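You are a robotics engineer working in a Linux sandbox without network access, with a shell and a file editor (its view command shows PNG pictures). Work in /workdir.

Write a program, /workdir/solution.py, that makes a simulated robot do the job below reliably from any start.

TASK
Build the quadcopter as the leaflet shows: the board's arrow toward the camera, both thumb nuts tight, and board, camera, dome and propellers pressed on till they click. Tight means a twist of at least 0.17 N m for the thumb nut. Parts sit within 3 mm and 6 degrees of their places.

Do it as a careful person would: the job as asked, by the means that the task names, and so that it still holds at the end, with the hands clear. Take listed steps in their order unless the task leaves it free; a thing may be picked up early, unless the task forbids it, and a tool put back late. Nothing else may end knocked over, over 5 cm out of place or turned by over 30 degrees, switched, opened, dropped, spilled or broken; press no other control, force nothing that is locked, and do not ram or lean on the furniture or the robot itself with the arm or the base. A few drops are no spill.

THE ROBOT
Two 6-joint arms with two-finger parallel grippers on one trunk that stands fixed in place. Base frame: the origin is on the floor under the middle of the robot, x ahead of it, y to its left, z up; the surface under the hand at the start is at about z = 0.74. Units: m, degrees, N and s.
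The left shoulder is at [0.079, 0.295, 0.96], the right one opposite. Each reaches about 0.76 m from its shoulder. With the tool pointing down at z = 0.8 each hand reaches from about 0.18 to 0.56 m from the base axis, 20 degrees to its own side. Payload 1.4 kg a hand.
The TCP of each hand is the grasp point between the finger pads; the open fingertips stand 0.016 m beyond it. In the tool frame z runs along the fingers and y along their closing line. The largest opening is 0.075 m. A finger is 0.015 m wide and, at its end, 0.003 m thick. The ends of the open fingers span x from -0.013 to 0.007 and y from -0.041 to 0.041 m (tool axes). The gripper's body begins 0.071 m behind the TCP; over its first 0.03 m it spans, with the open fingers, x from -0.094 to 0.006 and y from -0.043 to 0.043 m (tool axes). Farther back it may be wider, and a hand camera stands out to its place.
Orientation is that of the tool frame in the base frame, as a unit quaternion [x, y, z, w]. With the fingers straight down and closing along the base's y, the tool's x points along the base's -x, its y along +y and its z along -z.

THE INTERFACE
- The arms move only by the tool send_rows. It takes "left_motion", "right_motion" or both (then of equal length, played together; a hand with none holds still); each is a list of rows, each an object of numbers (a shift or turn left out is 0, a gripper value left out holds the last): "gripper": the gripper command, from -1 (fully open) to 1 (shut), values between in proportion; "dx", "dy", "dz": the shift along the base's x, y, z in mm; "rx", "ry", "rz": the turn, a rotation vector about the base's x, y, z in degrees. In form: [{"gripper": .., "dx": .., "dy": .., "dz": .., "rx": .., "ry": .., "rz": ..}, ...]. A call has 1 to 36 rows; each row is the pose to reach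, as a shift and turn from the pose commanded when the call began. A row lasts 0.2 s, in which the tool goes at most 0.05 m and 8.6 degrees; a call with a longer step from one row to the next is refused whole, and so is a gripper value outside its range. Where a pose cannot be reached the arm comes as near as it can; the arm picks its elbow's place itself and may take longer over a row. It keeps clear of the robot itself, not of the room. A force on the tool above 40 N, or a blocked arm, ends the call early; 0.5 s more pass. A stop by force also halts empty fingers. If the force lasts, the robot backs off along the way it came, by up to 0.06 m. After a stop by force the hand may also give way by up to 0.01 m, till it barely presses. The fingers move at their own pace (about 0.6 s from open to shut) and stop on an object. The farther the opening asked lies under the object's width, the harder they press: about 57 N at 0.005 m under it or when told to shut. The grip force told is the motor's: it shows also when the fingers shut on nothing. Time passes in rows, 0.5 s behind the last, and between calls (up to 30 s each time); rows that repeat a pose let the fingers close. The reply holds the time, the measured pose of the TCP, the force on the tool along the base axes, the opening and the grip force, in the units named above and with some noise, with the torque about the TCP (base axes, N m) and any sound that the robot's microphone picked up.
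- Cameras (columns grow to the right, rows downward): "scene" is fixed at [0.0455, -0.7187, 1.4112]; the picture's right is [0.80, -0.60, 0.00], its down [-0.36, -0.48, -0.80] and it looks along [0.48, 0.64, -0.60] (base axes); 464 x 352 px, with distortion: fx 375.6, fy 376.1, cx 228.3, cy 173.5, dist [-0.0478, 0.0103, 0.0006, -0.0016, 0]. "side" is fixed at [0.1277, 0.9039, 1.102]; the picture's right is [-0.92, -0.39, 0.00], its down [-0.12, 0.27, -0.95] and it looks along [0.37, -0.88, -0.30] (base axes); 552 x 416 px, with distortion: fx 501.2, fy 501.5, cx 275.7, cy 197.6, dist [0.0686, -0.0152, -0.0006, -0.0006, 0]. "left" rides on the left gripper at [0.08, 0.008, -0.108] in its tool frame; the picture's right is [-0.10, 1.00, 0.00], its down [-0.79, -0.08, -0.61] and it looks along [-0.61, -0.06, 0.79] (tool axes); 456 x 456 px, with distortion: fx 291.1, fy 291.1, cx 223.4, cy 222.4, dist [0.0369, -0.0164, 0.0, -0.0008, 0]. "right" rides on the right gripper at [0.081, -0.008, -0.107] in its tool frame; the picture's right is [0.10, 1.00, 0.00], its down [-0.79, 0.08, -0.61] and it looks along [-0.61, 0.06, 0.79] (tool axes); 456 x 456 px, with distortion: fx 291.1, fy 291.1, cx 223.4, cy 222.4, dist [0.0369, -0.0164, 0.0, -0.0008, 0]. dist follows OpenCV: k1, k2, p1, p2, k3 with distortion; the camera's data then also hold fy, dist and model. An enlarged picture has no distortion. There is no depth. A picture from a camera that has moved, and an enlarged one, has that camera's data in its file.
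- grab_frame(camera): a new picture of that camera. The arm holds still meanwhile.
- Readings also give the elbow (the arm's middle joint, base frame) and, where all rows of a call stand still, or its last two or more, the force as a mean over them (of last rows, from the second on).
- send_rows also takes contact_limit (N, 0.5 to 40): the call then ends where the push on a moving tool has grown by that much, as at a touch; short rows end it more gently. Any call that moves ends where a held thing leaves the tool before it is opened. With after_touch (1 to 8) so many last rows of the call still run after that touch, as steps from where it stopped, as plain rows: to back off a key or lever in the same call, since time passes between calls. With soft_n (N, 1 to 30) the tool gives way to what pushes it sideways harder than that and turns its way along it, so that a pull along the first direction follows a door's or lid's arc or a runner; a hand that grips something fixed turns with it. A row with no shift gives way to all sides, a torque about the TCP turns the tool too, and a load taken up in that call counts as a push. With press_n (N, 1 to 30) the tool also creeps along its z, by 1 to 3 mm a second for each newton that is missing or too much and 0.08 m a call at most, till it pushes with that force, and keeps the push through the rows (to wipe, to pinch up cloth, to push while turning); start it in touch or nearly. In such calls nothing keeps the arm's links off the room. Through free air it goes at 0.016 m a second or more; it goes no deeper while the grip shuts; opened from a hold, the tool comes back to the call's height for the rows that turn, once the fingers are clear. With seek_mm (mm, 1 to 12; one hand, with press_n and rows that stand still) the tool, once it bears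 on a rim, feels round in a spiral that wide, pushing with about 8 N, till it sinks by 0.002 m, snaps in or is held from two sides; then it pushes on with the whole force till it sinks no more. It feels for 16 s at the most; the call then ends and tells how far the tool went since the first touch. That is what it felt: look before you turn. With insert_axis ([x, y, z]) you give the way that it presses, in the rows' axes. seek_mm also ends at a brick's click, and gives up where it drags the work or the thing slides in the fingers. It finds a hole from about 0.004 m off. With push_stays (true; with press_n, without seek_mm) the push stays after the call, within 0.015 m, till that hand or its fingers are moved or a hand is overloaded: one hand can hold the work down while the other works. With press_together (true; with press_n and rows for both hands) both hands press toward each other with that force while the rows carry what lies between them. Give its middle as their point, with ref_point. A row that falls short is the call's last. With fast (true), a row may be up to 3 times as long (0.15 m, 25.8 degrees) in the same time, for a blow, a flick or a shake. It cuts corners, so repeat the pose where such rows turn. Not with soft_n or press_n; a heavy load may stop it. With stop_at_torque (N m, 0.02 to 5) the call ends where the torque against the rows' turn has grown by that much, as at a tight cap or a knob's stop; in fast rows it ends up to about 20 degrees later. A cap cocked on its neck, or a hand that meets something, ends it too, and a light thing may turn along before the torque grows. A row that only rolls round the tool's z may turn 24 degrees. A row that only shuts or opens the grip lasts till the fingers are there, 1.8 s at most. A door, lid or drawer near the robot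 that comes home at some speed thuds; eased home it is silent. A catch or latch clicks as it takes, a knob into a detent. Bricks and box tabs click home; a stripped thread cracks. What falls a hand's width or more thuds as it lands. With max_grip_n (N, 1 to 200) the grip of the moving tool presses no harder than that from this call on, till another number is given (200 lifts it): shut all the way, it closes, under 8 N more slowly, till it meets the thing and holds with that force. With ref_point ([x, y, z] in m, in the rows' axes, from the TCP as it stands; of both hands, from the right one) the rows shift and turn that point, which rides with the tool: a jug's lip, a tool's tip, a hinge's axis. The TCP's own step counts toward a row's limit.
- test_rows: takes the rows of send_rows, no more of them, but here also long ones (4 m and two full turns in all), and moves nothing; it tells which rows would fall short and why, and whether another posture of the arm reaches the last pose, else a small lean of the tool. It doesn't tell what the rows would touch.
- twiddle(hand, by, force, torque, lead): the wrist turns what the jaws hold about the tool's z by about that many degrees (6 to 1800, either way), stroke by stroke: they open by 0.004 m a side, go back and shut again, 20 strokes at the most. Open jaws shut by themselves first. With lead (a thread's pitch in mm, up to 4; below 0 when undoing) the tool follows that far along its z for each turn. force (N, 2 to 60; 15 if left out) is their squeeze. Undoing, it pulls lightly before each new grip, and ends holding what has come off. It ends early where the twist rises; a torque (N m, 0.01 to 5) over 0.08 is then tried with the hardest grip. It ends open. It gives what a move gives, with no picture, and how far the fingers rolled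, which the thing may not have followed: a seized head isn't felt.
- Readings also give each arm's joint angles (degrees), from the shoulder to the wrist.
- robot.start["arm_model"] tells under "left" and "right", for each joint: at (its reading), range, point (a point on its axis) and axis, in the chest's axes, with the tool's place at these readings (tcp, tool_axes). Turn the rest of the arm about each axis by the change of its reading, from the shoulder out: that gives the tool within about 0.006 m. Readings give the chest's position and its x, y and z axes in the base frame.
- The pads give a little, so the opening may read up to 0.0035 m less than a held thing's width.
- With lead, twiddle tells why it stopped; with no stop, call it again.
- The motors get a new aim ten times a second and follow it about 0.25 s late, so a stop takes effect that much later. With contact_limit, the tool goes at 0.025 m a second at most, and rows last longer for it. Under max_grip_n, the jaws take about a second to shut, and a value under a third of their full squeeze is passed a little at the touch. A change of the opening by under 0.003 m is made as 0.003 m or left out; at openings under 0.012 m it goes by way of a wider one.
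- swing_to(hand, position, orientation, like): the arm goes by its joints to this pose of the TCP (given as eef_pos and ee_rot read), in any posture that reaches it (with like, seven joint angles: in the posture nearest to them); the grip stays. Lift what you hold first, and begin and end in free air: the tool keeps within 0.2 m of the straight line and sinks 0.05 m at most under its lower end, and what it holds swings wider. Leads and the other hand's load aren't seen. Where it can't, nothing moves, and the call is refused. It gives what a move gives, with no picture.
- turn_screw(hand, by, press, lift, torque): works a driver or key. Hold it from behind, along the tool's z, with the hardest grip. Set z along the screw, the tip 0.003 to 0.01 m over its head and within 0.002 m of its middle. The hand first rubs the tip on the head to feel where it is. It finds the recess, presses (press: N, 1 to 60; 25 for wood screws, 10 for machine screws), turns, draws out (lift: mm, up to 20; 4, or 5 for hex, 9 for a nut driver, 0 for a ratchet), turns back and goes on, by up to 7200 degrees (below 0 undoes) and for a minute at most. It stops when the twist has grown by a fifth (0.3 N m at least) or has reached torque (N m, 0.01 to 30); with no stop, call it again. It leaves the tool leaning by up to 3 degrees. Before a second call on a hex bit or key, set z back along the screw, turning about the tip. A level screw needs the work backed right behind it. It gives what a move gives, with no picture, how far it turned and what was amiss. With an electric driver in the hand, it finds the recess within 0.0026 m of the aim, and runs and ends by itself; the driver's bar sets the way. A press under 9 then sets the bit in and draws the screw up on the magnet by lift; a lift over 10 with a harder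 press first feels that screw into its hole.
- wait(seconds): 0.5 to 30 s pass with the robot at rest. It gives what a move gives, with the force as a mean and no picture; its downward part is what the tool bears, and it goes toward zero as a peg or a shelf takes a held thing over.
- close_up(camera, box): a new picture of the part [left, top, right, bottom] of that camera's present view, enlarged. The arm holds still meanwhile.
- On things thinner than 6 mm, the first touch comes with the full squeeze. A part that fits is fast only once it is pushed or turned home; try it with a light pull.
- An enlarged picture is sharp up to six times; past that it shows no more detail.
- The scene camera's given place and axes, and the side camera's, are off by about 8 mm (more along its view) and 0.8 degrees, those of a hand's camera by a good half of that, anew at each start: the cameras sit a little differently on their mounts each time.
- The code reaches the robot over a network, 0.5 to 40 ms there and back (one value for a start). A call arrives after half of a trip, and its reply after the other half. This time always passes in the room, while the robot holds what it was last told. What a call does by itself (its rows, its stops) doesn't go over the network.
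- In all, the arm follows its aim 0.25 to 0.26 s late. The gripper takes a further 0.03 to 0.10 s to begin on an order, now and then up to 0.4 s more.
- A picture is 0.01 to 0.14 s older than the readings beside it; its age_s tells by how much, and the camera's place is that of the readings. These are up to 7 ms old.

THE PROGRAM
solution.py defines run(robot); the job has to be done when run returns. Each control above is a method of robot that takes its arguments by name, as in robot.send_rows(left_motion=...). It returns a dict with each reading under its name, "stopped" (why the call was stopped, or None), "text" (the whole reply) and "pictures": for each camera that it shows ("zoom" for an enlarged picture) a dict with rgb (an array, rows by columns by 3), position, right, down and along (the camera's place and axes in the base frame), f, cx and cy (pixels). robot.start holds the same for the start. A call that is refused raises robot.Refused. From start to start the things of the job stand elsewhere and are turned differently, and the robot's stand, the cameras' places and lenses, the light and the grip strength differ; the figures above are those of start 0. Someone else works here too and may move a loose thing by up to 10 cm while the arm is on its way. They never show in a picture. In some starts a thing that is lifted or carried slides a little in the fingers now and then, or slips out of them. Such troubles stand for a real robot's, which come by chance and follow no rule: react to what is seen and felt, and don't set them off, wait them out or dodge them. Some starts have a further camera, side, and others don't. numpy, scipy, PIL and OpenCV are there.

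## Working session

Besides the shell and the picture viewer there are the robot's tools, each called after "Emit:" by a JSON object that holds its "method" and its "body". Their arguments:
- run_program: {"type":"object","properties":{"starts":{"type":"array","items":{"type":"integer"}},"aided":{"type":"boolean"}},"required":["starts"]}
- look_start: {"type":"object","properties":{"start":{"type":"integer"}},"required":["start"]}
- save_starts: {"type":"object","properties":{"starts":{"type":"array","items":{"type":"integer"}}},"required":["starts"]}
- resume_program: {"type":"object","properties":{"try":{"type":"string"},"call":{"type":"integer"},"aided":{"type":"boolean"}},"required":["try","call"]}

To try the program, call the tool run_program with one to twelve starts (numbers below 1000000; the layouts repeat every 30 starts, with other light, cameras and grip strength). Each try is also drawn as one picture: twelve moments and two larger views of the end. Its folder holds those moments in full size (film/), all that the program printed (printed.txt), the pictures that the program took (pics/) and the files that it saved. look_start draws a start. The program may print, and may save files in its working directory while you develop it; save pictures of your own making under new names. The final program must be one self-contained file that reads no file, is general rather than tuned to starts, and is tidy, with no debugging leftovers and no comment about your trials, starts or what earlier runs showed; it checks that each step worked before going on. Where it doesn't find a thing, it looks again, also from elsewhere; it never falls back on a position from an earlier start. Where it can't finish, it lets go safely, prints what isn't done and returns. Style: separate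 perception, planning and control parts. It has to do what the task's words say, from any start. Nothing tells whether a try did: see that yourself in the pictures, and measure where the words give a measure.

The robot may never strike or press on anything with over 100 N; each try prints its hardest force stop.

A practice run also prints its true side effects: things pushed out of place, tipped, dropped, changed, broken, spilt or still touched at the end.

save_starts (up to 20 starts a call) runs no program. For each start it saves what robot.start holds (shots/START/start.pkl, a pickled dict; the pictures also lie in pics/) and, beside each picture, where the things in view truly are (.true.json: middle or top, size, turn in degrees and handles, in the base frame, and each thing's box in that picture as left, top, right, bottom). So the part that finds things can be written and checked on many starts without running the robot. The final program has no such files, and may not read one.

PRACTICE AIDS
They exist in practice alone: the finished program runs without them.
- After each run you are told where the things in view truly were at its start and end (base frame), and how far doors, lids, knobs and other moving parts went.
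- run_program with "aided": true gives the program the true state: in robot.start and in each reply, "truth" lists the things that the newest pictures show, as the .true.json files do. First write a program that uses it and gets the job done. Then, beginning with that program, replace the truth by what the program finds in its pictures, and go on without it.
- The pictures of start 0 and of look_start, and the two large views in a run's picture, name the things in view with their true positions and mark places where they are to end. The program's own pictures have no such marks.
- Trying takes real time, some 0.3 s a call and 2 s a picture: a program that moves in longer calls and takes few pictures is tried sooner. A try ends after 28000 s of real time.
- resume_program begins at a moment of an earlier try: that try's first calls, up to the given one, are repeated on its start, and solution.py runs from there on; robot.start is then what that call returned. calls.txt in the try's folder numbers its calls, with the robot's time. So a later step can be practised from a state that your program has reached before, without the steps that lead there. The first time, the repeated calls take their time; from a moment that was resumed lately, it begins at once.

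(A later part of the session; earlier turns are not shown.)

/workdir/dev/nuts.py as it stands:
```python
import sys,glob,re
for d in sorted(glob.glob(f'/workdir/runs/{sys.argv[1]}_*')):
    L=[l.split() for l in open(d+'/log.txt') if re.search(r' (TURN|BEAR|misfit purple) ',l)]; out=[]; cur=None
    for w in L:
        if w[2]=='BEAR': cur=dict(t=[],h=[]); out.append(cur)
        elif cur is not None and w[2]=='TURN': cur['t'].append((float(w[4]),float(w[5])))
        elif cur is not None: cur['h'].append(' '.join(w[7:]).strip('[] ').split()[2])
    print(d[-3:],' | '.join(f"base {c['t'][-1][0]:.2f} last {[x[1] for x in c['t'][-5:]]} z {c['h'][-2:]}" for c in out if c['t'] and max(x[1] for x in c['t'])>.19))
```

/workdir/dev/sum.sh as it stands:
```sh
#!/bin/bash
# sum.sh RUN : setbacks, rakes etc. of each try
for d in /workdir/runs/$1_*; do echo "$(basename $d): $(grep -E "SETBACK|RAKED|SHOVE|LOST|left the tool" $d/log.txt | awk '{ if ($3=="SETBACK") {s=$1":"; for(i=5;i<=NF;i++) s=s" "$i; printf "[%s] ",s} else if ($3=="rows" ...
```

Emit:
{"method": "run_program", "body": {"starts": [240,241,242,243,244,245,246,248,249,250,251,252]}}

```text
start 240: the program ran to its end; ended at 1260 s after 1269 calls; force stops 0; side effects: none; picture: runs/062_start240/film.png
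truly, at the start (base frame, m): quadcopter hub middle [0.515, 0.034, 0.773], turned 179.0 degrees; motor arm middle [0.477, -0.193, 0.765], turned -165.0 degrees; rotor guard middle [0.454, -0.354, 0.754], turned 132.0 degrees; motor arm middle [0.459, 0.146, 0.765], turned -178.0 degrees; rotor guard middle [0.621, 0.267, 0.754], turned 89.0 degrees; motor arm middle [0.481, 0.264, 0.765], turned 92.0 degrees; rotor guard middle [0.596, 0.393, 0.754], turned -78.0 degrees; motor arm middle [0.634, -0.167, 0.765], turned -113.0 degrees; rotor guard middle [0.678, -0.345, 0.754], turned -71.0 degrees; top plate middle [0.49, -0.1, 0.748], turned 0.0 degrees; flight battery middle [0.295, 0.305, 0.755], turned 24.0 degrees; kit propeller middle [0.295, -0.302, 0.748], turned -96.0 degrees; kit propeller middle [0.364, 0.382, 0.748], turned 175.0 degrees; kit propeller middle [0.442, 0.426, 0.748], turned 1.0 degrees; kit propeller middle [0.374, 0.022, 0.748], turned 3.0 degrees; control board middle [0.372, 0.31, 0.745], turned 150.0 degrees
truly, at the end (base frame, m): quadcopter hub middle [0.365, -0.002, 0.773], turned -87.0 degrees; motor arm middle [0.308, -0.064, 0.766], turned -132.0 degrees; rotor guard middle [0.462, -0.088, 0.778], turned -41.0 degrees; motor arm middle [0.302, 0.055, 0.766], turned 138.0 degrees; rotor guard middle [0.452, 0.095, 0.778], turned 48.0 degrees; motor arm middle [0.422, 0.061, 0.766], turned 48.0 degrees; rotor guard middle [0.277, -0.097, 0.778], turned -132.0 degrees; motor arm middle [0.428, -0.058, 0.766], turned -42.0 degrees; rotor guard middle [0.269, 0.085, 0.778], turned 138.0 degrees; top plate middle [0.364, -0.001, 0.772], turned -87.0 degrees; flight battery middle [0.364, -0.001, 0.783], turned 93.0 degrees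; kit propeller middle [0.286, -0.089, 0.791], turned -133.0 degrees; kit propeller middle [0.278, 0.077, 0.791], turned 139.0 degrees; kit propeller middle [0.444, 0.086, 0.791], turned 47.0 degrees; kit propeller middle [0.452, -0.08, 0.791], turned -41.0 degrees; control board middle [0.365, -0.002, 0.756], turned -87.0 degrees

start 241: the program ran to its end; ended at 1286 s after 1325 calls; force stops 0; side effects: none; picture: runs/062_start241/film.png
truly, at the start (base frame, m): quadcopter hub middle [0.455, -0.007, 0.773], turned -76.0 degrees; motor arm middle [0.413, -0.27, 0.765], turned -89.0 degrees; rotor guard middle [0.568, -0.235, 0.754], turned -81.0 degrees; motor arm middle [0.277, 0.347, 0.765], turned -48.0 degrees; rotor guard middle [0.522, 0.197, 0.754], turned 154.0 degrees; motor arm middle [0.399, 0.174, 0.765], turned 110.0 degrees; rotor guard middle [0.576, 0.336, 0.754], turned 97.0 degrees; motor arm middle [0.343, -0.421, 0.765], turned 6.0 degrees; rotor guard middle [0.597, -0.371, 0.754], turned -84.0 degrees; top plate middle [0.44, -0.15, 0.748], turned 0.0 degrees; flight battery middle [0.605, -0.102, 0.755], turned -87.0 degrees; kit propeller middle [0.312, -0.329, 0.748], turned -23.0 degrees; kit propeller middle [0.399, 0.308, 0.748], turned 9.0 degrees; kit propeller middle [0.416, 0.381, 0.748], turned 6.0 degrees; kit propeller middle [0.311, -0.216, 0.748], turned 124.0 degrees; control board middle [0.314, 0.063, 0.745], turned 84.0 degrees
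truly, at the end (base frame, m): quadcopter hub middle [0.354, -0.003, 0.773], turned -95.0 degrees; motor arm middle [0.29, -0.058, 0.766], turned -139.0 degrees; rotor guard middle [0.439, -0.102, 0.778], turned -49.0 degrees; motor arm middle [0.299, 0.062, 0.766], turned 131.0 degrees; rotor guard middle [0.27, 0.096, 0.778], turned 131.0 degrees; motor arm middle [0.419, 0.052, 0.766], turned 41.0 degrees; rotor guard middle [0.453, 0.081, 0.778], turned 40.0 degrees; motor arm middle [0.41, -0.068, 0.766], turned -50.0 degrees; rotor guard middle [0.255, -0.087, 0.778], turned -139.0 degrees; top plate middle [0.354, -0.003, 0.772], turned -95.0 degrees; flight battery middle [0.353, -0.002, 0.783], turned -95.0 degrees; kit propeller middle [0.265, -0.079, 0.791], turned 40.0 degrees; kit propeller middle [0.278, 0.086, 0.791], turned -48.0 degrees; kit propeller middle [0.444, 0.073, 0.791], turned 39.0 degrees; kit propeller middle [0.431, -0.093, 0.791], turned 131.0 degrees; control board middle [0.354, -0.003, 0.756], turned -95.0 degrees
Setback: the green board is not where it was.
Setback: the yellow guard is not where it was.

start 242: the program ran to its end; ended at 1212 s after 1206 calls; force stops 0; side effects: none; picture: runs/062_start242/film.png
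truly, at the start (base frame, m): quadcopter hub middle [0.361, 0.173, 0.773], turned -72.0 degrees; motor arm middle [0.359, -0.213, 0.765], turned 0.0 degrees; rotor guard middle [0.585, -0.192, 0.754], turned -90.0 degrees; motor arm middle [0.357, 0.314, 0.765], turned 17.0 degrees; rotor guard middle [0.605, 0.209, 0.754], turned 61.0 degrees; motor arm middle [0.52, 0.059, 0.765], turned 134.0 degrees; rotor guard middle [0.596, 0.359, 0.754], turned 101.0 degrees; motor arm middle [0.323, -0.337, 0.765], turned -21.0 degrees; rotor guard middle [0.718, -0.258, 0.754], turned -157.0 degrees; top plate middle [0.499, -0.079, 0.748], turned -21.0 degrees; flight battery middle [0.642, -0.072, 0.755], turned -178.0 degrees; kit propeller middle [0.459, -0.339, 0.748], turned 20.0 degrees; kit propeller middle [0.414, 0.38, 0.748], turned 4.0 degrees; kit propeller middle [0.439, 0.431, 0.748], turned 0.0 degrees; kit propeller middle [0.55, -0.318, 0.748], turned 82.0 degrees; control board middle [0.304, 0.427, 0.745], turned -86.0 degrees
truly, at the end (base frame, m): quadcopter hub middle [0.368, 0.037, 0.773], turned -91.0 degrees; motor arm middle [0.307, -0.021, 0.766], turned -135.0 degrees; rotor guard middle [0.459, -0.056, 0.778], turned -45.0 degrees; motor arm middle [0.31, 0.099, 0.766], turned 133.0 degrees; rotor guard middle [0.464, 0.125, 0.778], turned 42.0 degrees; motor arm middle [0.431, 0.095, 0.766], turned 42.0 degrees; rotor guard middle [0.275, -0.053, 0.778], turned -135.0 degrees; motor arm middle [0.427, -0.024, 0.766], turned -45.0 degrees; rotor guard middle [0.28, 0.132, 0.778], turned 133.0 degrees; top plate middle [0.368, 0.038, 0.772], turned -92.0 degrees; flight battery middle [0.368, 0.037, 0.783], turned 88.0 degrees; kit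 propeller middle [0.284, -0.044, 0.791], turned 44.0 degrees; kit propeller middle [0.288, 0.123, 0.791], turned -47.0 degrees; kit propeller middle [0.455, 0.117, 0.791], turned 41.0 degrees; kit propeller middle [0.45, -0.048, 0.791], turned -44.0 degrees; control board middle [0.368, 0.037, 0.756], turned -92.0 degrees

start 243: the program ran to its end; ended at 1336 s after 1356 calls; force stops 0; side effects: none; picture: runs/062_start243/film.png
truly, at the start (base frame, m): quadcopter hub middle [0.482, 0.038, 0.773], turned -95.0 degrees; motor arm middle [0.373, -0.203, 0.765], turned 152.0 degrees; rotor guard middle [0.66, -0.21, 0.754], turned -93.0 degrees; motor arm middle [0.401, 0.292, 0.765], turned 92.0 degrees; rotor guard middle [0.579, 0.253, 0.754], turned 64.0 degrees; motor arm middle [0.47, 0.287, 0.765], turned 90.0 degrees; rotor guard middle [0.617, 0.398, 0.754], turned 84.0 degrees; motor arm middle [0.476, -0.225, 0.765], turned -78.0 degrees; rotor guard middle [0.62, -0.355, 0.754], turned 42.0 degrees; top plate middle [0.49, -0.1, 0.748], turned 0.0 degrees; flight battery middle [0.444, 0.192, 0.755], turned -78.0 degrees; kit propeller middle [0.341, -0.346, 0.748], turned -38.0 degrees; kit propeller middle [0.446, 0.414, 0.748], turned 17.0 degrees; kit propeller middle [0.336, 0.266, 0.748], turned 83.0 degrees; kit propeller middle [0.474, -0.367, 0.748], turned 8.0 degrees; control board middle [0.364, 0.012, 0.745], turned 148.0 degrees
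truly, at the end (base frame, m): quadcopter hub middle [0.373, -0.003, 0.773], turned -95.0 degrees; motor arm middle [0.308, -0.058, 0.766], turned -140.0 degrees; rotor guard middle [0.456, -0.102, 0.778], turned -50.0 degrees; motor arm middle [0.317, 0.061, 0.766], turned 131.0 degrees; rotor guard middle [0.471, 0.082, 0.778], turned 41.0 degrees; motor arm middle [0.437, 0.053, 0.766], turned 41.0 degrees; rotor guard middle [0.288, 0.095, 0.778], turned 131.0 degrees; motor arm middle [0.428, -0.068, 0.766], turned -50.0 degrees; rotor guard middle [0.274, -0.087, 0.778], turned -140.0 degrees; top plate middle [0.372, -0.003, 0.772], turned 85.0 degrees; flight battery middle [0.372, -0.002, 0.783], turned -94.0 degrees; kit propeller middle [0.283, -0.079, 0.791], turned -141.0 degrees; kit propeller middle [0.296, 0.086, 0.791], turned -48.0 degrees; kit propeller middle [0.462, 0.074, 0.791], turned 41.0 degrees; kit propeller middle [0.449, -0.093, 0.791], turned -50.0 degrees; control board middle [0.373, -0.003, 0.756], turned -95.0 degrees
Setback: the green board is not where it was.
Setback: the right hand was stopped on its way.

start 244: the program ran to its end; ended at 1337 s after 1346 calls; force stops 0; side effects: none; picture: runs/062_start244/film.png
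truly, at the start (base frame, m): quadcopter hub middle [0.484, 0.092, 0.773], turned -91.0 degrees; motor arm middle [0.356, -0.156, 0.765], turned -66.0 degrees; rotor guard middle [0.626, -0.115, 0.754], turned -83.0 degrees; motor arm middle [0.366, 0.393, 0.765], turned 95.0 degrees; rotor guard middle [0.616, 0.289, 0.754], turned 7.0 degrees; motor arm middle [0.485, 0.35, 0.765], turned 91.0 degrees; rotor guard middle [0.589, 0.429, 0.754], turned 87.0 degrees; motor arm middle [0.461, -0.166, 0.765], turned -89.0 degrees; rotor guard middle [0.683, -0.257, 0.754], turned -97.0 degrees; top plate middle [0.49, -0.05, 0.748], turned 0.0 degrees; flight battery middle [0.498, 0.224, 0.755], turned 27.0 degrees; kit propeller middle [0.333, -0.282, 0.748], turned 122.0 degrees; kit propeller middle [0.365, 0.258, 0.748], turned -89.0 degrees; kit propeller middle [0.465, 0.474, 0.748], turned -6.0 degrees; kit propeller middle [0.529, -0.234, 0.748], turned 116.0 degrees; control board middle [0.424, 0.252, 0.745], turned -78.0 degrees
truly, at the end (base frame, m): quadcopter hub middle [0.375, 0.004, 0.773], turned -95.0 degrees; motor arm middle [0.311, -0.051, 0.766], turned -139.0 degrees; rotor guard middle [0.277, -0.08, 0.778], turned -140.0 degrees; motor arm middle [0.321, 0.069, 0.766], turned 129.0 degrees; rotor guard middle [0.474, 0.088, 0.778], turned 40.0 degrees; motor arm middle [0.44, 0.059, 0.766], turned 40.0 degrees; rotor guard middle [0.293, 0.104, 0.778], turned 129.0 degrees; motor arm middle [0.431, -0.06, 0.766], turned -49.0 degrees; rotor guard middle [0.46, -0.094, 0.778], turned -49.0 degrees; top plate middle [0.375, 0.004, 0.772], turned -95.0 degrees; flight battery middle [0.375, 0.004, 0.783], turned -95.0 degrees; kit propeller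 middle [0.286, -0.072, 0.791], turned 40.0 degrees; kit propeller middle [0.3, 0.095, 0.791], turned -50.0 degrees; kit propeller middle [0.465, 0.08, 0.791], turned 40.0 degrees; kit propeller middle [0.452, -0.085, 0.791], turned -48.0 degrees; control board middle [0.375, 0.004, 0.756], turned -95.0 degrees
Setback: the left hand was stopped.

start 245: the program ran to its end; ended at 1257 s after 1225 calls; force stops 0; side effects: none; picture: runs/062_start245/film.png
truly, at the start (base frame, m): quadcopter hub middle [0.45, -0.015, 0.773], turned -90.0 degrees; motor arm middle [0.314, -0.292, 0.765], turned -125.0 degrees; rotor guard middle [0.539, -0.169, 0.754], turned -147.0 degrees; motor arm middle [0.293, 0.314, 0.765], turned -8.0 degrees; rotor guard middle [0.59, 0.215, 0.754], turned 85.0 degrees; motor arm middle [0.375, 0.138, 0.765], turned -61.0 degrees; rotor guard middle [0.546, 0.347, 0.754], turned 77.0 degrees; motor arm middle [0.418, -0.284, 0.765], turned -97.0 degrees; rotor guard middle [0.576, -0.386, 0.754], turned -92.0 degrees; top plate middle [0.295, 0.001, 0.748], turned 9.0 degrees; flight battery middle [0.577, 0.084, 0.755], turned -49.0 degrees; kit propeller middle [0.534, -0.288, 0.748], turned 10.0 degrees; kit propeller middle [0.423, 0.352, 0.748], turned -73.0 degrees; kit propeller middle [0.302, 0.378, 0.748], turned -169.0 degrees; kit propeller middle [0.308, -0.163, 0.748], turned 179.0 degrees; control board middle [0.255, 0.216, 0.745], turned 9.0 degrees
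truly, at the end (base frame, m): quadcopter hub middle [0.357, 0.025, 0.773], turned -82.0 degrees; motor arm middle [0.306, -0.043, 0.766], turned -126.0 degrees; rotor guard middle [0.462, -0.051, 0.778], turned -35.0 degrees; motor arm middle [0.289, 0.076, 0.766], turned 143.0 degrees; rotor guard middle [0.254, 0.102, 0.778], turned 143.0 degrees; motor arm middle [0.409, 0.094, 0.766], turned 53.0 degrees; rotor guard middle [0.436, 0.129, 0.778], turned 52.0 degrees; motor arm middle [0.425, -0.025, 0.766], turned -36.0 degrees; rotor guard middle [0.279, -0.079, 0.778], turned -127.0 degrees; top plate middle [0.358, 0.026, 0.772], turned -82.0 degrees; flight battery middle [0.357, 0.026, 0.783], turned -82.0 degrees; kit propeller middle [0.287, -0.069, 0.791], turned 53.0 degrees; kit propeller middle [0.263, 0.096, 0.791], turned 144.0 degrees; kit propeller middle [0.428, 0.12, 0.791], turned -128.0 degrees; kit propeller middle [0.452, -0.044, 0.791], turned 145.0 degrees; control board middle [0.357, 0.025, 0.756], turned -82.0 degrees

start 246: the program ran to its end; ended at 1318 s after 1322 calls; force stops 0; side effects: none; picture: runs/062_start246/film.png
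truly, at the start (base frame, m): quadcopter hub middle [0.477, -0.106, 0.773], turned -90.0 degrees; motor arm middle [0.32, -0.229, 0.765], turned -109.0 degrees; rotor guard middle [0.629, -0.321, 0.754], turned 166.0 degrees; motor arm middle [0.32, 0.235, 0.765], turned 3.0 degrees; rotor guard middle [0.632, 0.088, 0.754], turned 96.0 degrees; motor arm middle [0.429, 0.139, 0.765], turned 93.0 degrees; rotor guard middle [0.651, 0.242, 0.754], turned -4.0 degrees; motor arm middle [0.485, -0.363, 0.765], turned -89.0 degrees; rotor guard middle [0.733, -0.5, 0.754], turned 149.0 degrees; top plate middle [0.479, -0.238, 0.748], turned -2.0 degrees; flight battery middle [0.468, 0.023, 0.755], turned -110.0 degrees; kit propeller middle [0.359, -0.459, 0.748], turned 14.0 degrees; kit propeller middle [0.34, 0.093, 0.748], turned 136.0 degrees; kit propeller middle [0.488, 0.266, 0.748], turned 16.0 degrees; kit propeller middle [0.326, -0.346, 0.748], turned -30.0 degrees; control board middle [0.662, -0.114, 0.745], turned 158.0 degrees
truly, at the end (base frame, m): quadcopter hub middle [0.368, 0.002, 0.773], turned -91.0 degrees; motor arm middle [0.307, -0.057, 0.766], turned -136.0 degrees; rotor guard middle [0.275, -0.087, 0.778], turned -137.0 degrees; motor arm middle [0.309, 0.063, 0.766], turned 133.0 degrees; rotor guard middle [0.46, -0.09, 0.778], turned -44.0 degrees; motor arm middle [0.429, 0.061, 0.766], turned 44.0 degrees; rotor guard middle [0.462, 0.092, 0.778], turned 43.0 degrees; motor arm middle [0.428, -0.058, 0.766], turned -45.0 degrees; rotor guard middle [0.278, 0.096, 0.778], turned 133.0 degrees; top plate middle [0.368, 0.002, 0.772], turned -91.0 degrees; flight battery middle [0.367, 0.003, 0.783], turned -91.0 degrees;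 kit propeller middle [0.284, -0.079, 0.791], turned 43.0 degrees; kit propeller middle [0.287, 0.087, 0.791], turned 135.0 degrees; kit propeller middle [0.453, 0.084, 0.791], turned 43.0 degrees; kit propeller middle [0.451, -0.081, 0.791], turned -44.0 degrees; control board middle [0.368, 0.002, 0.756], turned -92.0 degrees
Setback: the left hand was stopped.
Setback: the white arm does not lie as planned.

start 248: the program ran to its end; ended at 1299 s after 1308 calls; force stops 0; side effects: none; picture: runs/062_start248/film.png
truly, at the start (base frame, m): quadcopter hub middle [0.49, 0.254, 0.773], turned -99.0 degrees; motor arm middle [0.293, 0.083, 0.765], turned 84.0 degrees; rotor guard middle [0.585, 0.008, 0.754], turned -90.0 degrees; motor arm middle [0.336, 0.21, 0.765], turned -173.0 degrees; rotor guard middle [0.555, 0.47, 0.754], turned 96.0 degrees; motor arm middle [0.416, 0.542, 0.765], turned -102.0 degrees; rotor guard middle [0.57, 0.591, 0.754], turned 85.0 degrees; motor arm middle [0.443, -0.041, 0.765], turned 76.0 degrees; rotor guard middle [0.604, -0.121, 0.754], turned 5.0 degrees; top plate middle [0.457, 0.098, 0.748], turned 2.0 degrees; flight battery middle [0.612, 0.202, 0.755], turned -2.0 degrees; kit propeller middle [0.327, -0.101, 0.748], turned 177.0 degrees; kit propeller middle [0.338, 0.411, 0.748], turned -24.0 degrees; kit propeller middle [0.388, 0.634, 0.748], turned -6.0 degrees; kit propeller middle [0.484, -0.147, 0.748], turned 27.0 degrees; control board middle [0.424, 0.399, 0.745], turned -6.0 degrees
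truly, at the end (base frame, m): quadcopter hub middle [0.375, 0.017, 0.773], turned -91.0 degrees; motor arm middle [0.316, 0.078, 0.766], turned 133.0 degrees; rotor guard middle [0.282, -0.073, 0.778], turned -136.0 degrees; motor arm middle [0.314, -0.042, 0.766], turned -136.0 degrees; rotor guard middle [0.286, 0.11, 0.778], turned 133.0 degrees; motor arm middle [0.435, -0.044, 0.766], turned -46.0 degrees; rotor guard middle [0.466, -0.076, 0.778], turned -46.0 degrees; motor arm middle [0.437, 0.076, 0.766], turned 43.0 degrees; rotor guard middle [0.469, 0.106, 0.778], turned 44.0 degrees; top plate middle [0.375, 0.017, 0.772], turned 88.0 degrees; flight battery middle [0.375, 0.017, 0.783], turned -91.0 degrees; kit propeller middle [0.461, 0.098, 0.791], turned -137.0 degrees; kit propeller middle [0.294, 0.102, 0.791], turned -46.0 degrees; kit propeller middle [0.291, -0.065, 0.791], turned 43.0 degrees; kit propeller middle [0.458, -0.068, 0.791], turned 137.0 degrees; control board middle [0.375, 0.017, 0.756], turned -91.0 degrees
Setback: the red camera is not where it was.
Setback: the red camera does not lie as planned.
Setback: the teal battery did not come along.

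start 249: the program ran to its end; ended at 1330 s after 1328 calls; force stops 0; side effects: none; picture: runs/062_start249/film.png
truly, at the start (base frame, m): quadcopter hub middle [0.497, 0.059, 0.773], turned -106.0 degrees; motor arm middle [0.33, -0.231, 0.765], turned 43.0 degrees; rotor guard middle [0.668, -0.179, 0.754], turned -71.0 degrees; motor arm middle [0.407, 0.241, 0.765], turned 82.0 degrees; rotor guard middle [0.599, 0.27, 0.754], turned 76.0 degrees; motor arm middle [0.484, 0.22, 0.765], turned 93.0 degrees; rotor guard middle [0.578, 0.392, 0.754], turned 90.0 degrees; motor arm middle [0.48, -0.25, 0.765], turned -100.0 degrees; rotor guard middle [0.72, -0.324, 0.754], turned 166.0 degrees; top plate middle [0.511, -0.093, 0.748], turned -6.0 degrees; flight battery middle [0.34, 0.098, 0.755], turned -56.0 degrees; kit propeller middle [0.379, -0.365, 0.748], turned 178.0 degrees; kit propeller middle [0.302, 0.265, 0.748], turned 172.0 degrees; kit propeller middle [0.339, 0.429, 0.748], turned 1.0 degrees; kit propeller middle [0.418, -0.278, 0.748], turned 92.0 degrees; control board middle [0.299, 0.347, 0.745], turned 104.0 degrees
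truly, at the end (base frame, m): quadcopter hub middle [0.367, 0.023, 0.773], turned -95.0 degrees; motor arm middle [0.302, -0.032, 0.766], turned -140.0 degrees; rotor guard middle [0.45, -0.076, 0.778], turned -49.0 degrees; motor arm middle [0.312, 0.088, 0.766], turned 130.0 degrees; rotor guard middle [0.267, -0.06, 0.778], turned -141.0 degrees; motor arm middle [0.432, 0.077, 0.766], turned 40.0 degrees; rotor guard middle [0.466, 0.105, 0.778], turned 40.0 degrees; motor arm middle [0.421, -0.042, 0.766], turned -50.0 degrees; rotor guard middle [0.284, 0.122, 0.778], turned 130.0 degrees; top plate middle [0.366, 0.023, 0.772], turned -95.0 degrees; flight battery middle [0.366, 0.024, 0.783], turned -95.0 degrees; kit propeller middle [0.276, -0.053, 0.791], turned -142.0 degrees; kit propeller middle [0.291, 0.113, 0.791], turned 130.0 degrees; kit propeller middle [0.457, 0.098, 0.791], turned 40.0 degrees; kit propeller middle [0.442, -0.067, 0.791], turned -49.0 degrees; control board middle [0.367, 0.023, 0.756], turned -95.0 degrees
Setback: the teal battery is not where it was.
Setback: the red arm is not held as it should be.

start 250: the program ran to its end; ended at 1252 s after 1266 calls; force stops 0; side effects: none; picture: runs/062_start250/film.png
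truly, at the start (base frame, m): quadcopter hub middle [0.45, -0.015, 0.773], turned -90.0 degrees; motor arm middle [0.388, -0.265, 0.765], turned -90.0 degrees; rotor guard middle [0.513, -0.261, 0.754], turned -94.0 degrees; motor arm middle [0.286, 0.252, 0.765], turned -28.0 degrees; rotor guard middle [0.576, 0.17, 0.754], turned 110.0 degrees; motor arm middle [0.425, 0.237, 0.765], turned 90.0 degrees; rotor guard middle [0.572, 0.343, 0.754], turned -92.0 degrees; motor arm middle [0.414, -0.388, 0.765], turned 1.0 degrees; rotor guard middle [0.572, -0.381, 0.754], turned -87.0 degrees; top plate middle [0.455, -0.15, 0.748], turned 1.0 degrees; flight battery middle [0.614, 0.028, 0.755], turned -80.0 degrees; kit propeller middle [0.594, -0.118, 0.748], turned 74.0 degrees; kit propeller middle [0.27, 0.023, 0.748], turned -177.0 degrees; kit propeller middle [0.393, 0.33, 0.748], turned 10.0 degrees; kit propeller middle [0.272, -0.275, 0.748], turned -118.0 degrees; control board middle [0.284, -0.183, 0.745], turned 144.0 degrees
truly, at the end (base frame, m): quadcopter hub middle [0.352, -0.021, 0.773], turned -92.0 degrees; motor arm middle [0.29, -0.079, 0.766], turned -137.0 degrees; rotor guard middle [0.257, -0.11, 0.778], turned -137.0 degrees; motor arm middle [0.293, 0.04, 0.766], turned 133.0 degrees; rotor guard middle [0.263, 0.073, 0.778], turned 133.0 degrees; motor arm middle [0.414, 0.037, 0.766], turned 43.0 degrees; rotor guard middle [0.446, 0.067, 0.778], turned 43.0 degrees; motor arm middle [0.41, -0.083, 0.766], turned -46.0 degrees; rotor guard middle [0.441, -0.115, 0.778], turned -46.0 degrees; top plate middle [0.351, -0.021, 0.772], turned -92.0 degrees; flight battery middle [0.35, -0.021, 0.783], turned -92.0 degrees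; kit propeller middle [0.266, -0.102, 0.791], turned 42.0 degrees; kit propeller middle [0.271, 0.064, 0.791], turned 134.0 degrees; kit propeller middle [0.438, 0.059, 0.791], turned 42.0 degrees; kit propeller middle [0.433, -0.107, 0.791], turned 134.0 degrees; control board middle [0.352, -0.021, 0.756], turned -91.0 degrees
Setback: the left hand was stopped.

start 251: the program ran to its end; ended at 1247 s after 1207 calls; force stops 0; side effects: none; picture: runs/062_start251/film.png
truly, at the start (base frame, m): quadcopter hub middle [0.467, -0.115, 0.773], turned -90.0 degrees; motor arm middle [0.269, -0.342, 0.765], turned -40.0 degrees; rotor guard middle [0.543, -0.354, 0.754], turned -87.0 degrees; motor arm middle [0.39, 0.107, 0.765], turned -179.0 degrees; rotor guard middle [0.577, 0.102, 0.754], turned -156.0 degrees; motor arm middle [0.266, 0.141, 0.765], turned 55.0 degrees; rotor guard middle [0.573, 0.24, 0.754], turned 97.0 degrees; motor arm middle [0.429, -0.377, 0.765], turned -77.0 degrees; rotor guard middle [0.553, -0.475, 0.754], turned -94.0 degrees; top plate middle [0.44, -0.25, 0.748], turned 0.0 degrees; flight battery middle [0.272, -0.215, 0.755], turned 159.0 degrees; kit propeller middle [0.311, -0.437, 0.748], turned -14.0 degrees; kit propeller middle [0.361, 0.002, 0.748], turned 166.0 degrees; kit propeller middle [0.472, 0.077, 0.748], turned -90.0 degrees; kit propeller middle [0.411, -0.503, 0.748], turned 7.0 degrees; control board middle [0.385, 0.226, 0.745], turned 156.0 degrees
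truly, at the end (base frame, m): quadcopter hub middle [0.349, 0.018, 0.773], turned -91.0 degrees; motor arm middle [0.288, -0.041, 0.766], turned -135.0 degrees; rotor guard middle [0.438, -0.076, 0.778], turned -47.0 degrees; motor arm middle [0.291, 0.079, 0.766], turned 134.0 degrees; rotor guard middle [0.257, -0.073, 0.778], turned -135.0 degrees; motor arm middle [0.411, 0.077, 0.766], turned 44.0 degrees; rotor guard middle [0.443, 0.108, 0.778], turned 44.0 degrees; motor arm middle [0.408, -0.044, 0.766], turned -47.0 degrees; rotor guard middle [0.26, 0.111, 0.778], turned 134.0 degrees; top plate middle [0.35, 0.018, 0.772], turned -92.0 degrees; flight battery middle [0.35, 0.018, 0.783], turned 89.0 degrees; kit propeller middle [0.265, -0.064, 0.791], turned 44.0 degrees; kit propeller middle [0.268, 0.103, 0.791], turned 134.0 degrees; kit propeller middle [0.435, 0.1, 0.791], turned 43.0 degrees; kit propeller middle [0.43, -0.067, 0.791], turned -46.0 degrees; control board middle [0.349, 0.018, 0.756], turned -92.0 degrees
Setback: the white arm does not lie as planned.

start 252: the program ran to its end; ended at 1329 s after 1358 calls; force stops 0; side effects: none; picture: runs/062_start252/film.png
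truly, at the start (base frame, m): quadcopter hub middle [0.5, 0.035, 0.773], turned -90.0 degrees; motor arm middle [0.321, -0.16, 0.765], turned -117.0 degrees; rotor guard middle [0.609, -0.171, 0.754], turned -92.0 degrees; motor arm middle [0.458, 0.304, 0.765], turned -71.0 degrees; rotor guard middle [0.607, 0.203, 0.754], turned 105.0 degrees; motor arm middle [0.353, 0.409, 0.765], turned 9.0 degrees; rotor guard middle [0.579, 0.341, 0.754], turned 105.0 degrees; motor arm middle [0.437, -0.257, 0.765], turned 137.0 degrees; rotor guard middle [0.652, -0.346, 0.754], turned 141.0 degrees; top plate middle [0.465, -0.096, 0.748], turned -1.0 degrees; flight battery middle [0.288, 0.029, 0.755], turned -153.0 degrees; kit propeller middle [0.356, -0.023, 0.748], turned -90.0 degrees; kit propeller middle [0.458, 0.189, 0.748], turned -138.0 degrees; kit propeller middle [0.321, 0.309, 0.748], turned 60.0 degrees; kit propeller middle [0.437, -0.35, 0.748], turned 8.0 degrees; control board middle [0.37, 0.096, 0.745], turned -137.0 degrees
truly, at the end (base frame, m): quadcopter hub middle [0.368, -0.033, 0.773], turned -89.0 degrees; motor arm middle [0.31, -0.095, 0.766], turned -133.0 degrees; rotor guard middle [0.462, -0.123, 0.778], turned -44.0 degrees; motor arm middle [0.307, 0.025, 0.766], turned 136.0 degrees; rotor guard middle [0.275, 0.056, 0.778], turned 136.0 degrees; motor arm middle [0.427, 0.028, 0.766], turned 47.0 degrees; rotor guard middle [0.458, 0.061, 0.778], turned 46.0 degrees; motor arm middle [0.43, -0.092, 0.766], turned -44.0 degrees; rotor guard middle [0.279, -0.128, 0.778], turned -133.0 degrees; top plate middle [0.369, -0.033, 0.772], turned -89.0 degrees; flight battery middle [0.368, -0.033, 0.783], turned -89.0 degrees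; kit propeller middle [0.449, 0.052, 0.791], turned 46.0 degrees; kit propeller middle [0.283, 0.048, 0.791], turned 137.0 degrees; kit propeller middle [0.287, -0.119, 0.791], turned 45.0 degrees; kit propeller middle [0.453, -0.115, 0.791], turned -43.0 degrees; control board middle [0.368, -0.033, 0.756], turned -89.0 degrees
Setback: the green board is not where it was.
```

```bash
cd /workdir && cat > dev/end62.py <<'PY'
import numpy as np
D={
240:([365,-2,-87],[[308,-64],[302,55],[422,61],[428,-58]],[[462,-88],[452,95],[277,-97],[269,85]],[[286,-89],[278,77],[444,86],[452,-80]]),
241:([354,-3,-95],[[290,-58],[299,62],[419,52],[410,-68]],[[439,-102],[270,96],[453,81],[255,-87]],[[265,-79],[278,86],[444,73],[431,-93]]),
242:([368,37,-91],[[307,-21],[310,99],[431,95],[427,-24]],[[459,-56],[464,125],[275,-53],[280,132]],[[284,-44],[288,123],[455,117],[450,-48]]),
243:([373,-3,-95],[[308,-58],[317,61],[437,53],[428,-68]],[[456,-102],[471,82],[288,95],[274,-87]],[[283,-79],[296,86],[462,74],[449,-93]]),
244:([375,4,-95],[[311,-51],[321,69],[440,59],[431,-60]],[[277,-80],[474,88],[293,104],[460,-94]],[[286,-72],[300,95],[465,80],[452,-85]]),
245:([357,25,-82],[[306,-43],[289,76],[409,94],[425,-25]],[[462,-51],[254,102],[436,129],[279,-79]],[[287,-69],[263,96],[428,120],[452,-44]]),
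246:([368,2,-91],[[307,-57],[309,63],[429,61],[428,-58]],[[275,-87],[460,-90],[462,92],[278,96]],[[284,-79],[287,87],[453,84],[451,-81]]),
248:([375,17,-91],[[316,78],[314,-42],[435,-44],[437,76]],[[282,-73],[286,110],[466,-76],[469,106]],[[461,98],[294,102],[291,-65],[458,-68]]),
249:([367,23,-95],[[302,-32],[312,88],[432,77],[421,-42]],[[450,-76],[267,-60],[466,105],[284,122]],[[276,-53],[291,113],[457,98],[442,-67]]),
250:([352,-21,-92],[[290,-79],[293,40],[414,37],[410,-83]],[[257,-110],[263,73],[446,67],[441,-115]],[[266,-102],[271,64],[438,59],[433,-107]]),
251:([349,18,-91],[[288,-41],[291,79],[411,77],[408,-44]],[[438,-76],[257,-73],[443,108],[260,111]],[[265,-64],[268,103],[435,100],[430,-67]]),
252:([368,-33,-89],[[310,-95],[307,25],[427,28],[430,-92]],[[462,-123],[275,56],[458,61],[279,-128]],[[449,52],[283,48],[287,-119],[453,-115]])}
u=lambda a:np.array([np.cos(np.radians(a)),np.sin(np.radians(a))])
for s,(h,A,G,P) in D.items():
    out=[]
    for k in (45,135,225,315):
        y=h[2]+k; n=np.array([-u(y)[1],u(y)[0]]); near=lambda L:min(L,key=lambda p:np.hypot(*(np.array(p[:2])-h[:2]-100*u(y))))
        a,g,p=near(A),near(G),near(P); t=lambda q:(np.array(q[:2])-h[:2])@n
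        out.append(f'a{t(a):+.1f} p{t(p):+.1f} g{t(g):+.1f}')
    print(s,' | '.join(out))
PY
python3 dev/end62.py; for d in runs/062_*; do echo $(basename $d) $(grep -c CENTRE $d/log.txt) $(grep -c SHUT $d/log.txt) $(grep " ARMS " $d/log.txt | sed 's/.*\[/[/' | tr -d '\n'); done; python3 dev/nuts.py 062; dev/sum.sh 062
```

```text
240 a+0.5 p+0.2 g+1.0 | a-0.2 p+0.2 g+0.3 | a-0.2 p-0.5 g-0.4 | a-0.9 p-0.5 g-1.8
241 a+1.1 p+1.1 g+1.5 | a+0.4 p+0.4 g+0.7 | a+0.4 p+1.0 g+0.7 | a+1.0 p+1.0 g+0.7
242 a+0.1 p-0.1 g+0.9 | a-2.0 p-2.9 g-3.4 | a-1.3 p-2.2 g-2.7 | a-0.7 p-0.1 g+0.1
243 a+0.4 p+0.4 g-0.1 | a+1.8 p+1.8 g+2.1 | a+1.8 p+1.8 g+2.1 | a+0.4 p+0.4 g+0.7
244 a+1.8 p+1.8 g+2.1 | a+0.4 p+0.4 g+0.7 | a-0.4 p-1.0 g-1.5 | a+1.0 p+1.0 g+1.4
245 a+1.0 p+2.1 g+2.5 | a-0.0 p+0.5 g-0.5 | a+0.2 p-0.1 g+0.5 | a+0.2 p+0.7 g+0.3
246 a+1.5 p+2.0 g+2.3 | a+0.1 p-0.1 g-0.6 | a+0.1 p-0.8 g-0.6 | a+0.1 p-0.1 g-0.6
248 a+0.8 p+0.7 g+0.9 | a-0.6 p-1.5 g-1.3 | a+0.1 p-0.8 g-0.6 | a+0.1 p+0.6 g+0.1
249 a-0.4 p-0.4 g-0.1 | a-0.4 p-0.4 g-0.8 | a+0.4 p+0.4 g-0.1 | a+0.4 p-0.3 g-0.7
250 a+0.1 p+0.6 g+1.0 | a+0.1 p-0.1 g+0.3 | a+1.5 p+1.3 g+1.0 | a+0.1 p+0.6 g+0.3
251 a-0.6 p-0.8 g-1.3 | a-0.6 p-0.8 g-0.6 | a-0.7 p-0.8 g-0.6 | a+0.1 p+0.6 g+1.6
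252 a+0.6 p+0.1 g+0.6 | a-0.1 p+0.8 g+0.6 | a+0.7 p+0.8 g+0.6 | a+1.3 p+1.5 g+2.0
062_start240 5 3 [ 2.97 1. -0.76 2.16] [ 2.55 -0.02 0.19 2.7 ] [ 3.11 -0.33 -0.04 3.27] [ 3.1 -0.3 -0.01 3.33] [-0.18 -0.45 0.08 -0.63] [-0.09 -0.5 -0.15 -0.66]
062_start241 7 4 [1.9 1.15 1.95 1.95] [ 2.49 -0.36 0.69 2.47] [3.03 0.7 1.27 2.78] [3.21 1. 1.52 2.93] [0.08 0.79 1.58 0.32] [0.4 0.98 1.54 0.52]
062_start242 0 0 [ 0.69 -0.74 -0.11 0.33] [ 0.97 -1.75 -0.99 0.79] [ 0.82 -1.99 -1.02 0.79] [ 0.95 -2.17 -1.56 1.44]
062_start243 12 5 [2.06 1.7 1.66 2.51] [2.73 0.45 1.5 3.03] [2.96 0.81 0.36 3.22] [3.14 1.62 1.38 2.86] [3.36 1.52 1.54 3.13] [-0.48 1.67 1.8 -0. ] [-0.5 1.72 1.67 -0.14]
062_start244 7 3 [ 1.35 2.11 -0.99 1.29] [ 0.83 2.03 -1.11 0.4 ] [ 1.43 2.06 -0.87 0.98] [ 1.49 2.11 -0.76 1.07] [ 1.34 0.19 -0.78 1.14] [ 1.56 0.27 -0.14 1.35]
062_start245 6 2 [ 1.26 -0.63 -0.2 1.88] [ 0.36 -0.7 -0.08 -0.22] [0.94 0.27 0.3 0.07] [1.41 0.44 0.2 0.2 ] [1.24 0.13 0.26 0.19]
062_start246 2 1 [ 0.54 0.17 -0.26 0.31] [ 1.04 -0.41 -0.62 1.09] [ 0.98 -0.43 -0.53 1.17] [ 0.85 -0.55 -0.48 -0.6 ] [ 0.79 -0.14 -0.37 -1.11]
062_start248 0 0 [ 0.64 -0.35 -0.79 -0.95] [ 0.92 -0.48 -0.32 -0.21] [ 0.75 -0.77 -0.53 -0.04] [ 0.96 -1.26 -0.51 0.21]
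062_start249 9 5 [2.27 2.32 1.39 2.2 ] [ 2.88 -0.31 1.32 2.84] [ 3.1 0.14 -0.14 3. ] [ 3.33 -0.08 -0.26 3.05] [ 3.33 -0.1 -0.25 3.09] [ 0.2 -0.32 -0.28 -0.49] [ 0.27 -0.28 -0.38 -0.36]
062_start250 5 2 [1.37 0.81 0.22 0.32] [ 2.95 -0.08 0.31 2.68] [3.18 0.1 0.55 3.01] [ 0.03 0.03 0.65 -0.28] [ 0.1 0.05 0.53 -0.34]
062_start251 1 1 [ 1.66 0.28 -0.14 0.8 ] [-0.52 0.34 -0.12 0.92] [-0.11 0.51 0.12 1.36] [0.11 0.23 0.12 1.82] [-0.12 0.78 0.55 1.41]
062_start252 11 4 [2.07 1.79 1.08 1.73] [-0.45 2.43 1.66 0.07] [-0.23 3.11 2.11 -0.03] [-0.24 3.14 2.12 0.1 ] [-0.36 0.82 0.18 0.1 ] [-0.26 0.84 -0.08 -0.07]
240 base 0.07 last [0.14, 0.1, 0.22, 0.21, 0.4] z ['0.36', '0.23'] | base 0.08 last [0.29, 0.12, 0.27, 0.21, 0.29] z ['1.11', '0.12']
241 base 0.08 last [0.02, 0.09, 0.24, 0.2, 0.31] z ['0.36', '0.6'] | base 0.09 last [0.23, 0.1, 0.22, 0.27, 0.27] z ['0.57', '0.36']
242 base 0.08 last [0.1, 0.13, 0.27, 0.3, 0.45] z ['-0.04', '0.5'] | base 0.10 last [0.16, 0.24, 0.2, 0.3, 0.37] z ['1.03', '0.36']
243 base 0.08 last [0.1, 0.14, 0.21, 0.33, 0.46] z ['-0.25', '0.86'] | base 0.08 last [0.24, 0.21, 0.18, 0.32, 0.27] z ['0.74', '0.23']
244 base 0.09 last [0.06, 0.06, 0.3, 0.16, 0.31] z ['0.4', '-0.32'] | base 0.08 last [0.12, 0.15, 0.26, 0.2, 0.32] z ['0.29', '0.96']
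245 base 0.08 last [0.01, 0.06, 0.09, 0.3, 0.37] z ['0.93', '-0.62'] | base 0.09 last [0.06, 0.14, 0.18, 0.28, 0.31] z ['0.01', '0.48']
246 base 0.10 last [0.28, 0.08, 0.21, 0.36, 0.44] z ['0.32', '0.58'] | base 0.07 last [0.16, 0.19, 0.3, 0.22, 0.24] z ['0.99', '-0.01']
248 base 0.08 last [0.02, 0.07, 0.29, 0.38, 0.32] z ['1.37', '-0.47'] | base 0.08 last [0.18, 0.13, 0.27, 0.28, 0.37] z ['0.02', '0.89']
249 base 0.09 last [0.27, 0.12, 0.32, 0.18, 0.33] z ['0.44', '0.06'] | base 0.09 last [0.18, 0.17, 0.24, 0.24, 0.28] z ['0.75', '-0.22']
250 base 0.08 last [0.12, 0.1, 0.26, 0.31, 0.31] z ['-0.97', '-0.21'] | base 0.08 last [0.22, 0.18, 0.25, 0.27, 0.36] z ['0.99', '-0.14']
251 base 0.09 last [0.08, 0.18, 0.28, 0.22, 0.5] z ['0.68', '-0.19'] | base 0.08 last [0.23, 0.17, 0.22, 0.28, 0.35] z ['0.03', '0.17']
252 base 0.09 last [0.0, 0.07, 0.22, 0.35, 0.31] z ['0.72', '-0.52'] | base 0.08 last [0.12, 0.18, 0.3, 0.17, 0.32] z ['-0.43', '0.99']
062_start240: 
062_start241: 90:LOST-board [90: green board is not where it was] 1014:LOST-guard [1014: yellow guard is not where it was] 1070:LOST-dome 
062_start242: 264:RAKED-battery 
062_start243: 84:LOST-board [84: green board is not where it was] 1133:LEFT [1133: right hand was stopped on its way] 1194:LEFT 
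062_start244: 1272:LEFT [1272: left hand was stopped] 
062_start245: 
062_start246: 171:LEFT [171: left hand was stopped] 341:RAKED-guard 401:LOST-arm [403: white arm does not lie as planned] 
062_start248: [203: red camera is not where it was] [207: red camera does not lie as planned] 319:RAKED-battery 334:RAKED-battery [334: teal battery did not come along] 
062_start249: 82:LOST-battery [82: teal battery is not where it was] [343: red arm is not held as it should be] 
062_start250: 289:LEFT [289: left hand was stopped] 
062_start251: 258:LOST-arm [260: white arm does not lie as planned] 
062_start252: 234:LOST-board [234: green board is not where it was] 
```

```bash
cd /workdir && for s in 243:1118:1200 244:1255:1300; do IFS=: read a b c <<<"$s"; echo == $a; awk -v b=$b -v c=$c '$1>=b && $1<=c' runs/062_start$a/log.txt | grep -E "MOVE|SETBACK|left the tool|gripped|PRESS|misfit|confirm|askew |DOWN" | cut -c1-230; done; python3 - <<'PY'
import cv2,glob,numpy as np
d=sorted(glob.glob('/workdir/runs/062_*'))
print(sorted(glob.glob(d[0]+'/film/*'))[-4:], cv2.imread(d[0]+'/film.png').shape)
PY
```

```text
== 243
1120 1115s DOWN -0.58
1123 1117s MOVE yellow guard right 2.91 tilt 0.00 [ 51.11 -24.11] [27.36 -7.18] -140.06 seat
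1130 1125s gripped yellow guard 36.70 39.20
1133 1128s rows right 11 {} stopped=stopped in row 4 (right hand): the held thing left the tool; the commanded pose is now the measured one  right joints allow a turn about the tool's z of=[60.0, -170.0] stopped in row 4 (right ha
1133 1128s SETBACK the right hand was stopped on its way
1137 1131s confirm yellow guard 0.87 740.80 (1.00 1.00) 2.78
1137 1131s MOVE yellow guard right 4.17 tilt 0.00 [ 52.01 -20.37] [27.26 -7.18] -139.75 seat
1145 1139s gripped yellow guard 37.40 39.20
1165 1153s misfit yellow guard 0.86 833.80 [-0.    0.06  0.32  0.04 -0.22 -0.26]
1165 1153s MOVE orange prop left 2.30 tilt 8.00 [32.95 27.33] [45.23  8.05] 41.15 seat
1175 1164s gripped orange prop 13.60 15.00
1191 1176s PRESS 15 True [-1.2, 0.5, 13.4] [ 1.38 -0.95 -1.96 -0.3  -0.1  -0.09]
1194 1181s rows left 2 {} stopped=stopped in row 2 (left hand): the held thing left the tool; the commanded pose is now the measured one  left joints allow a turn about the tool's z of=[180.0, -60.0] stopped in row 2 (left hand)=t
1197 1182s misfit orange prop 0.68 181.40 [ 0.76 -0.37 -0.93  0.66 -1.47  0.72]
1197 1182s MOVE blue prop left 2.12 tilt 0.00 [44.15 42.1 ] [28.77  9.39] -49.28 seat
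== 244
1256 1253s PRESS 15 True [0.0, -1.5, 15.2] [ 0.29 -0.45 -1.33  0.04  0.55  0.22]
1261 1258s misfit orange prop 0.70 210.40 [ 0.17  0.06 -0.58 -0.14 -1.53  0.56]
1261 1258s MOVE teal battery left 0.30 tilt 0.00 [49.12 22.66] [36.84  0.69] 84.70 seat
1271 1269s gripped teal battery 36.50 36.70
1272 1270s rows left 3 {} stopped=stopped in row 3 (left hand): the held thing left the tool; the commanded pose is now the measured one  left joints allow a turn about the tool's z of=[70.0, -170.0] stopped in row 3 (left hand)=t
1272 1270s SETBACK the left hand was stopped
1276 1274s confirm teal battery 0.89 290.00 (0.87 1.00) 2.16
1276 1274s MOVE teal battery left 1.73 tilt 0.00 [47.43 22.91] [36.63  0.75] -95.45 seat
1283 1281s gripped teal battery 36.50 36.70
['/workdir/runs/062_start240/film/08_767s.png', '/workdir/runs/062_start240/film/09_899s.png', '/workdir/runs/062_start240/film/10_1109s.png', '/workdir/runs/062_start240/film/11_1260s.png'] (1000, 1280, 3)
```

```bash
cd /workdir && cat > dev/ends.py <<'PY'
"""ends.py RUN: a sheet of the finished quadcopters from the large end views"""
import cv2,glob,sys,numpy as np
d=sorted(glob.glob(f'/workdir/runs/{sys.argv[1]}_*')); ims=[]
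for x in d:
    im=cv2.imread(sorted(glob.glob(x+'/film/*'))[-1]); print(im.shape,end=' ')
    im=cv2.resize(im,(480,360),interpolation=cv2.INTER_AREA); cv2.putText(im,x[-3:],(4,20),0,.7,(0,0,255),2); ims.append(im)
while len(ims)%4: ims.append(0*ims[0])
cv2.imwrite('/workdir/v/ends.png',np.vstack([np.hstack(ims[k:k+4]) for k in range(0,len(ims),4)]))
PY
python3 dev/ends.py 062
```

```text
(400, 640, 3) (400, 640, 3) (400, 640, 3) (400, 640, 3) (400, 640, 3) (400, 640, 3) (400, 640, 3) (400, 640, 3) (400, 640, 3) (400, 640, 3) (400, 640, 3) (400, 640, 3) 
```

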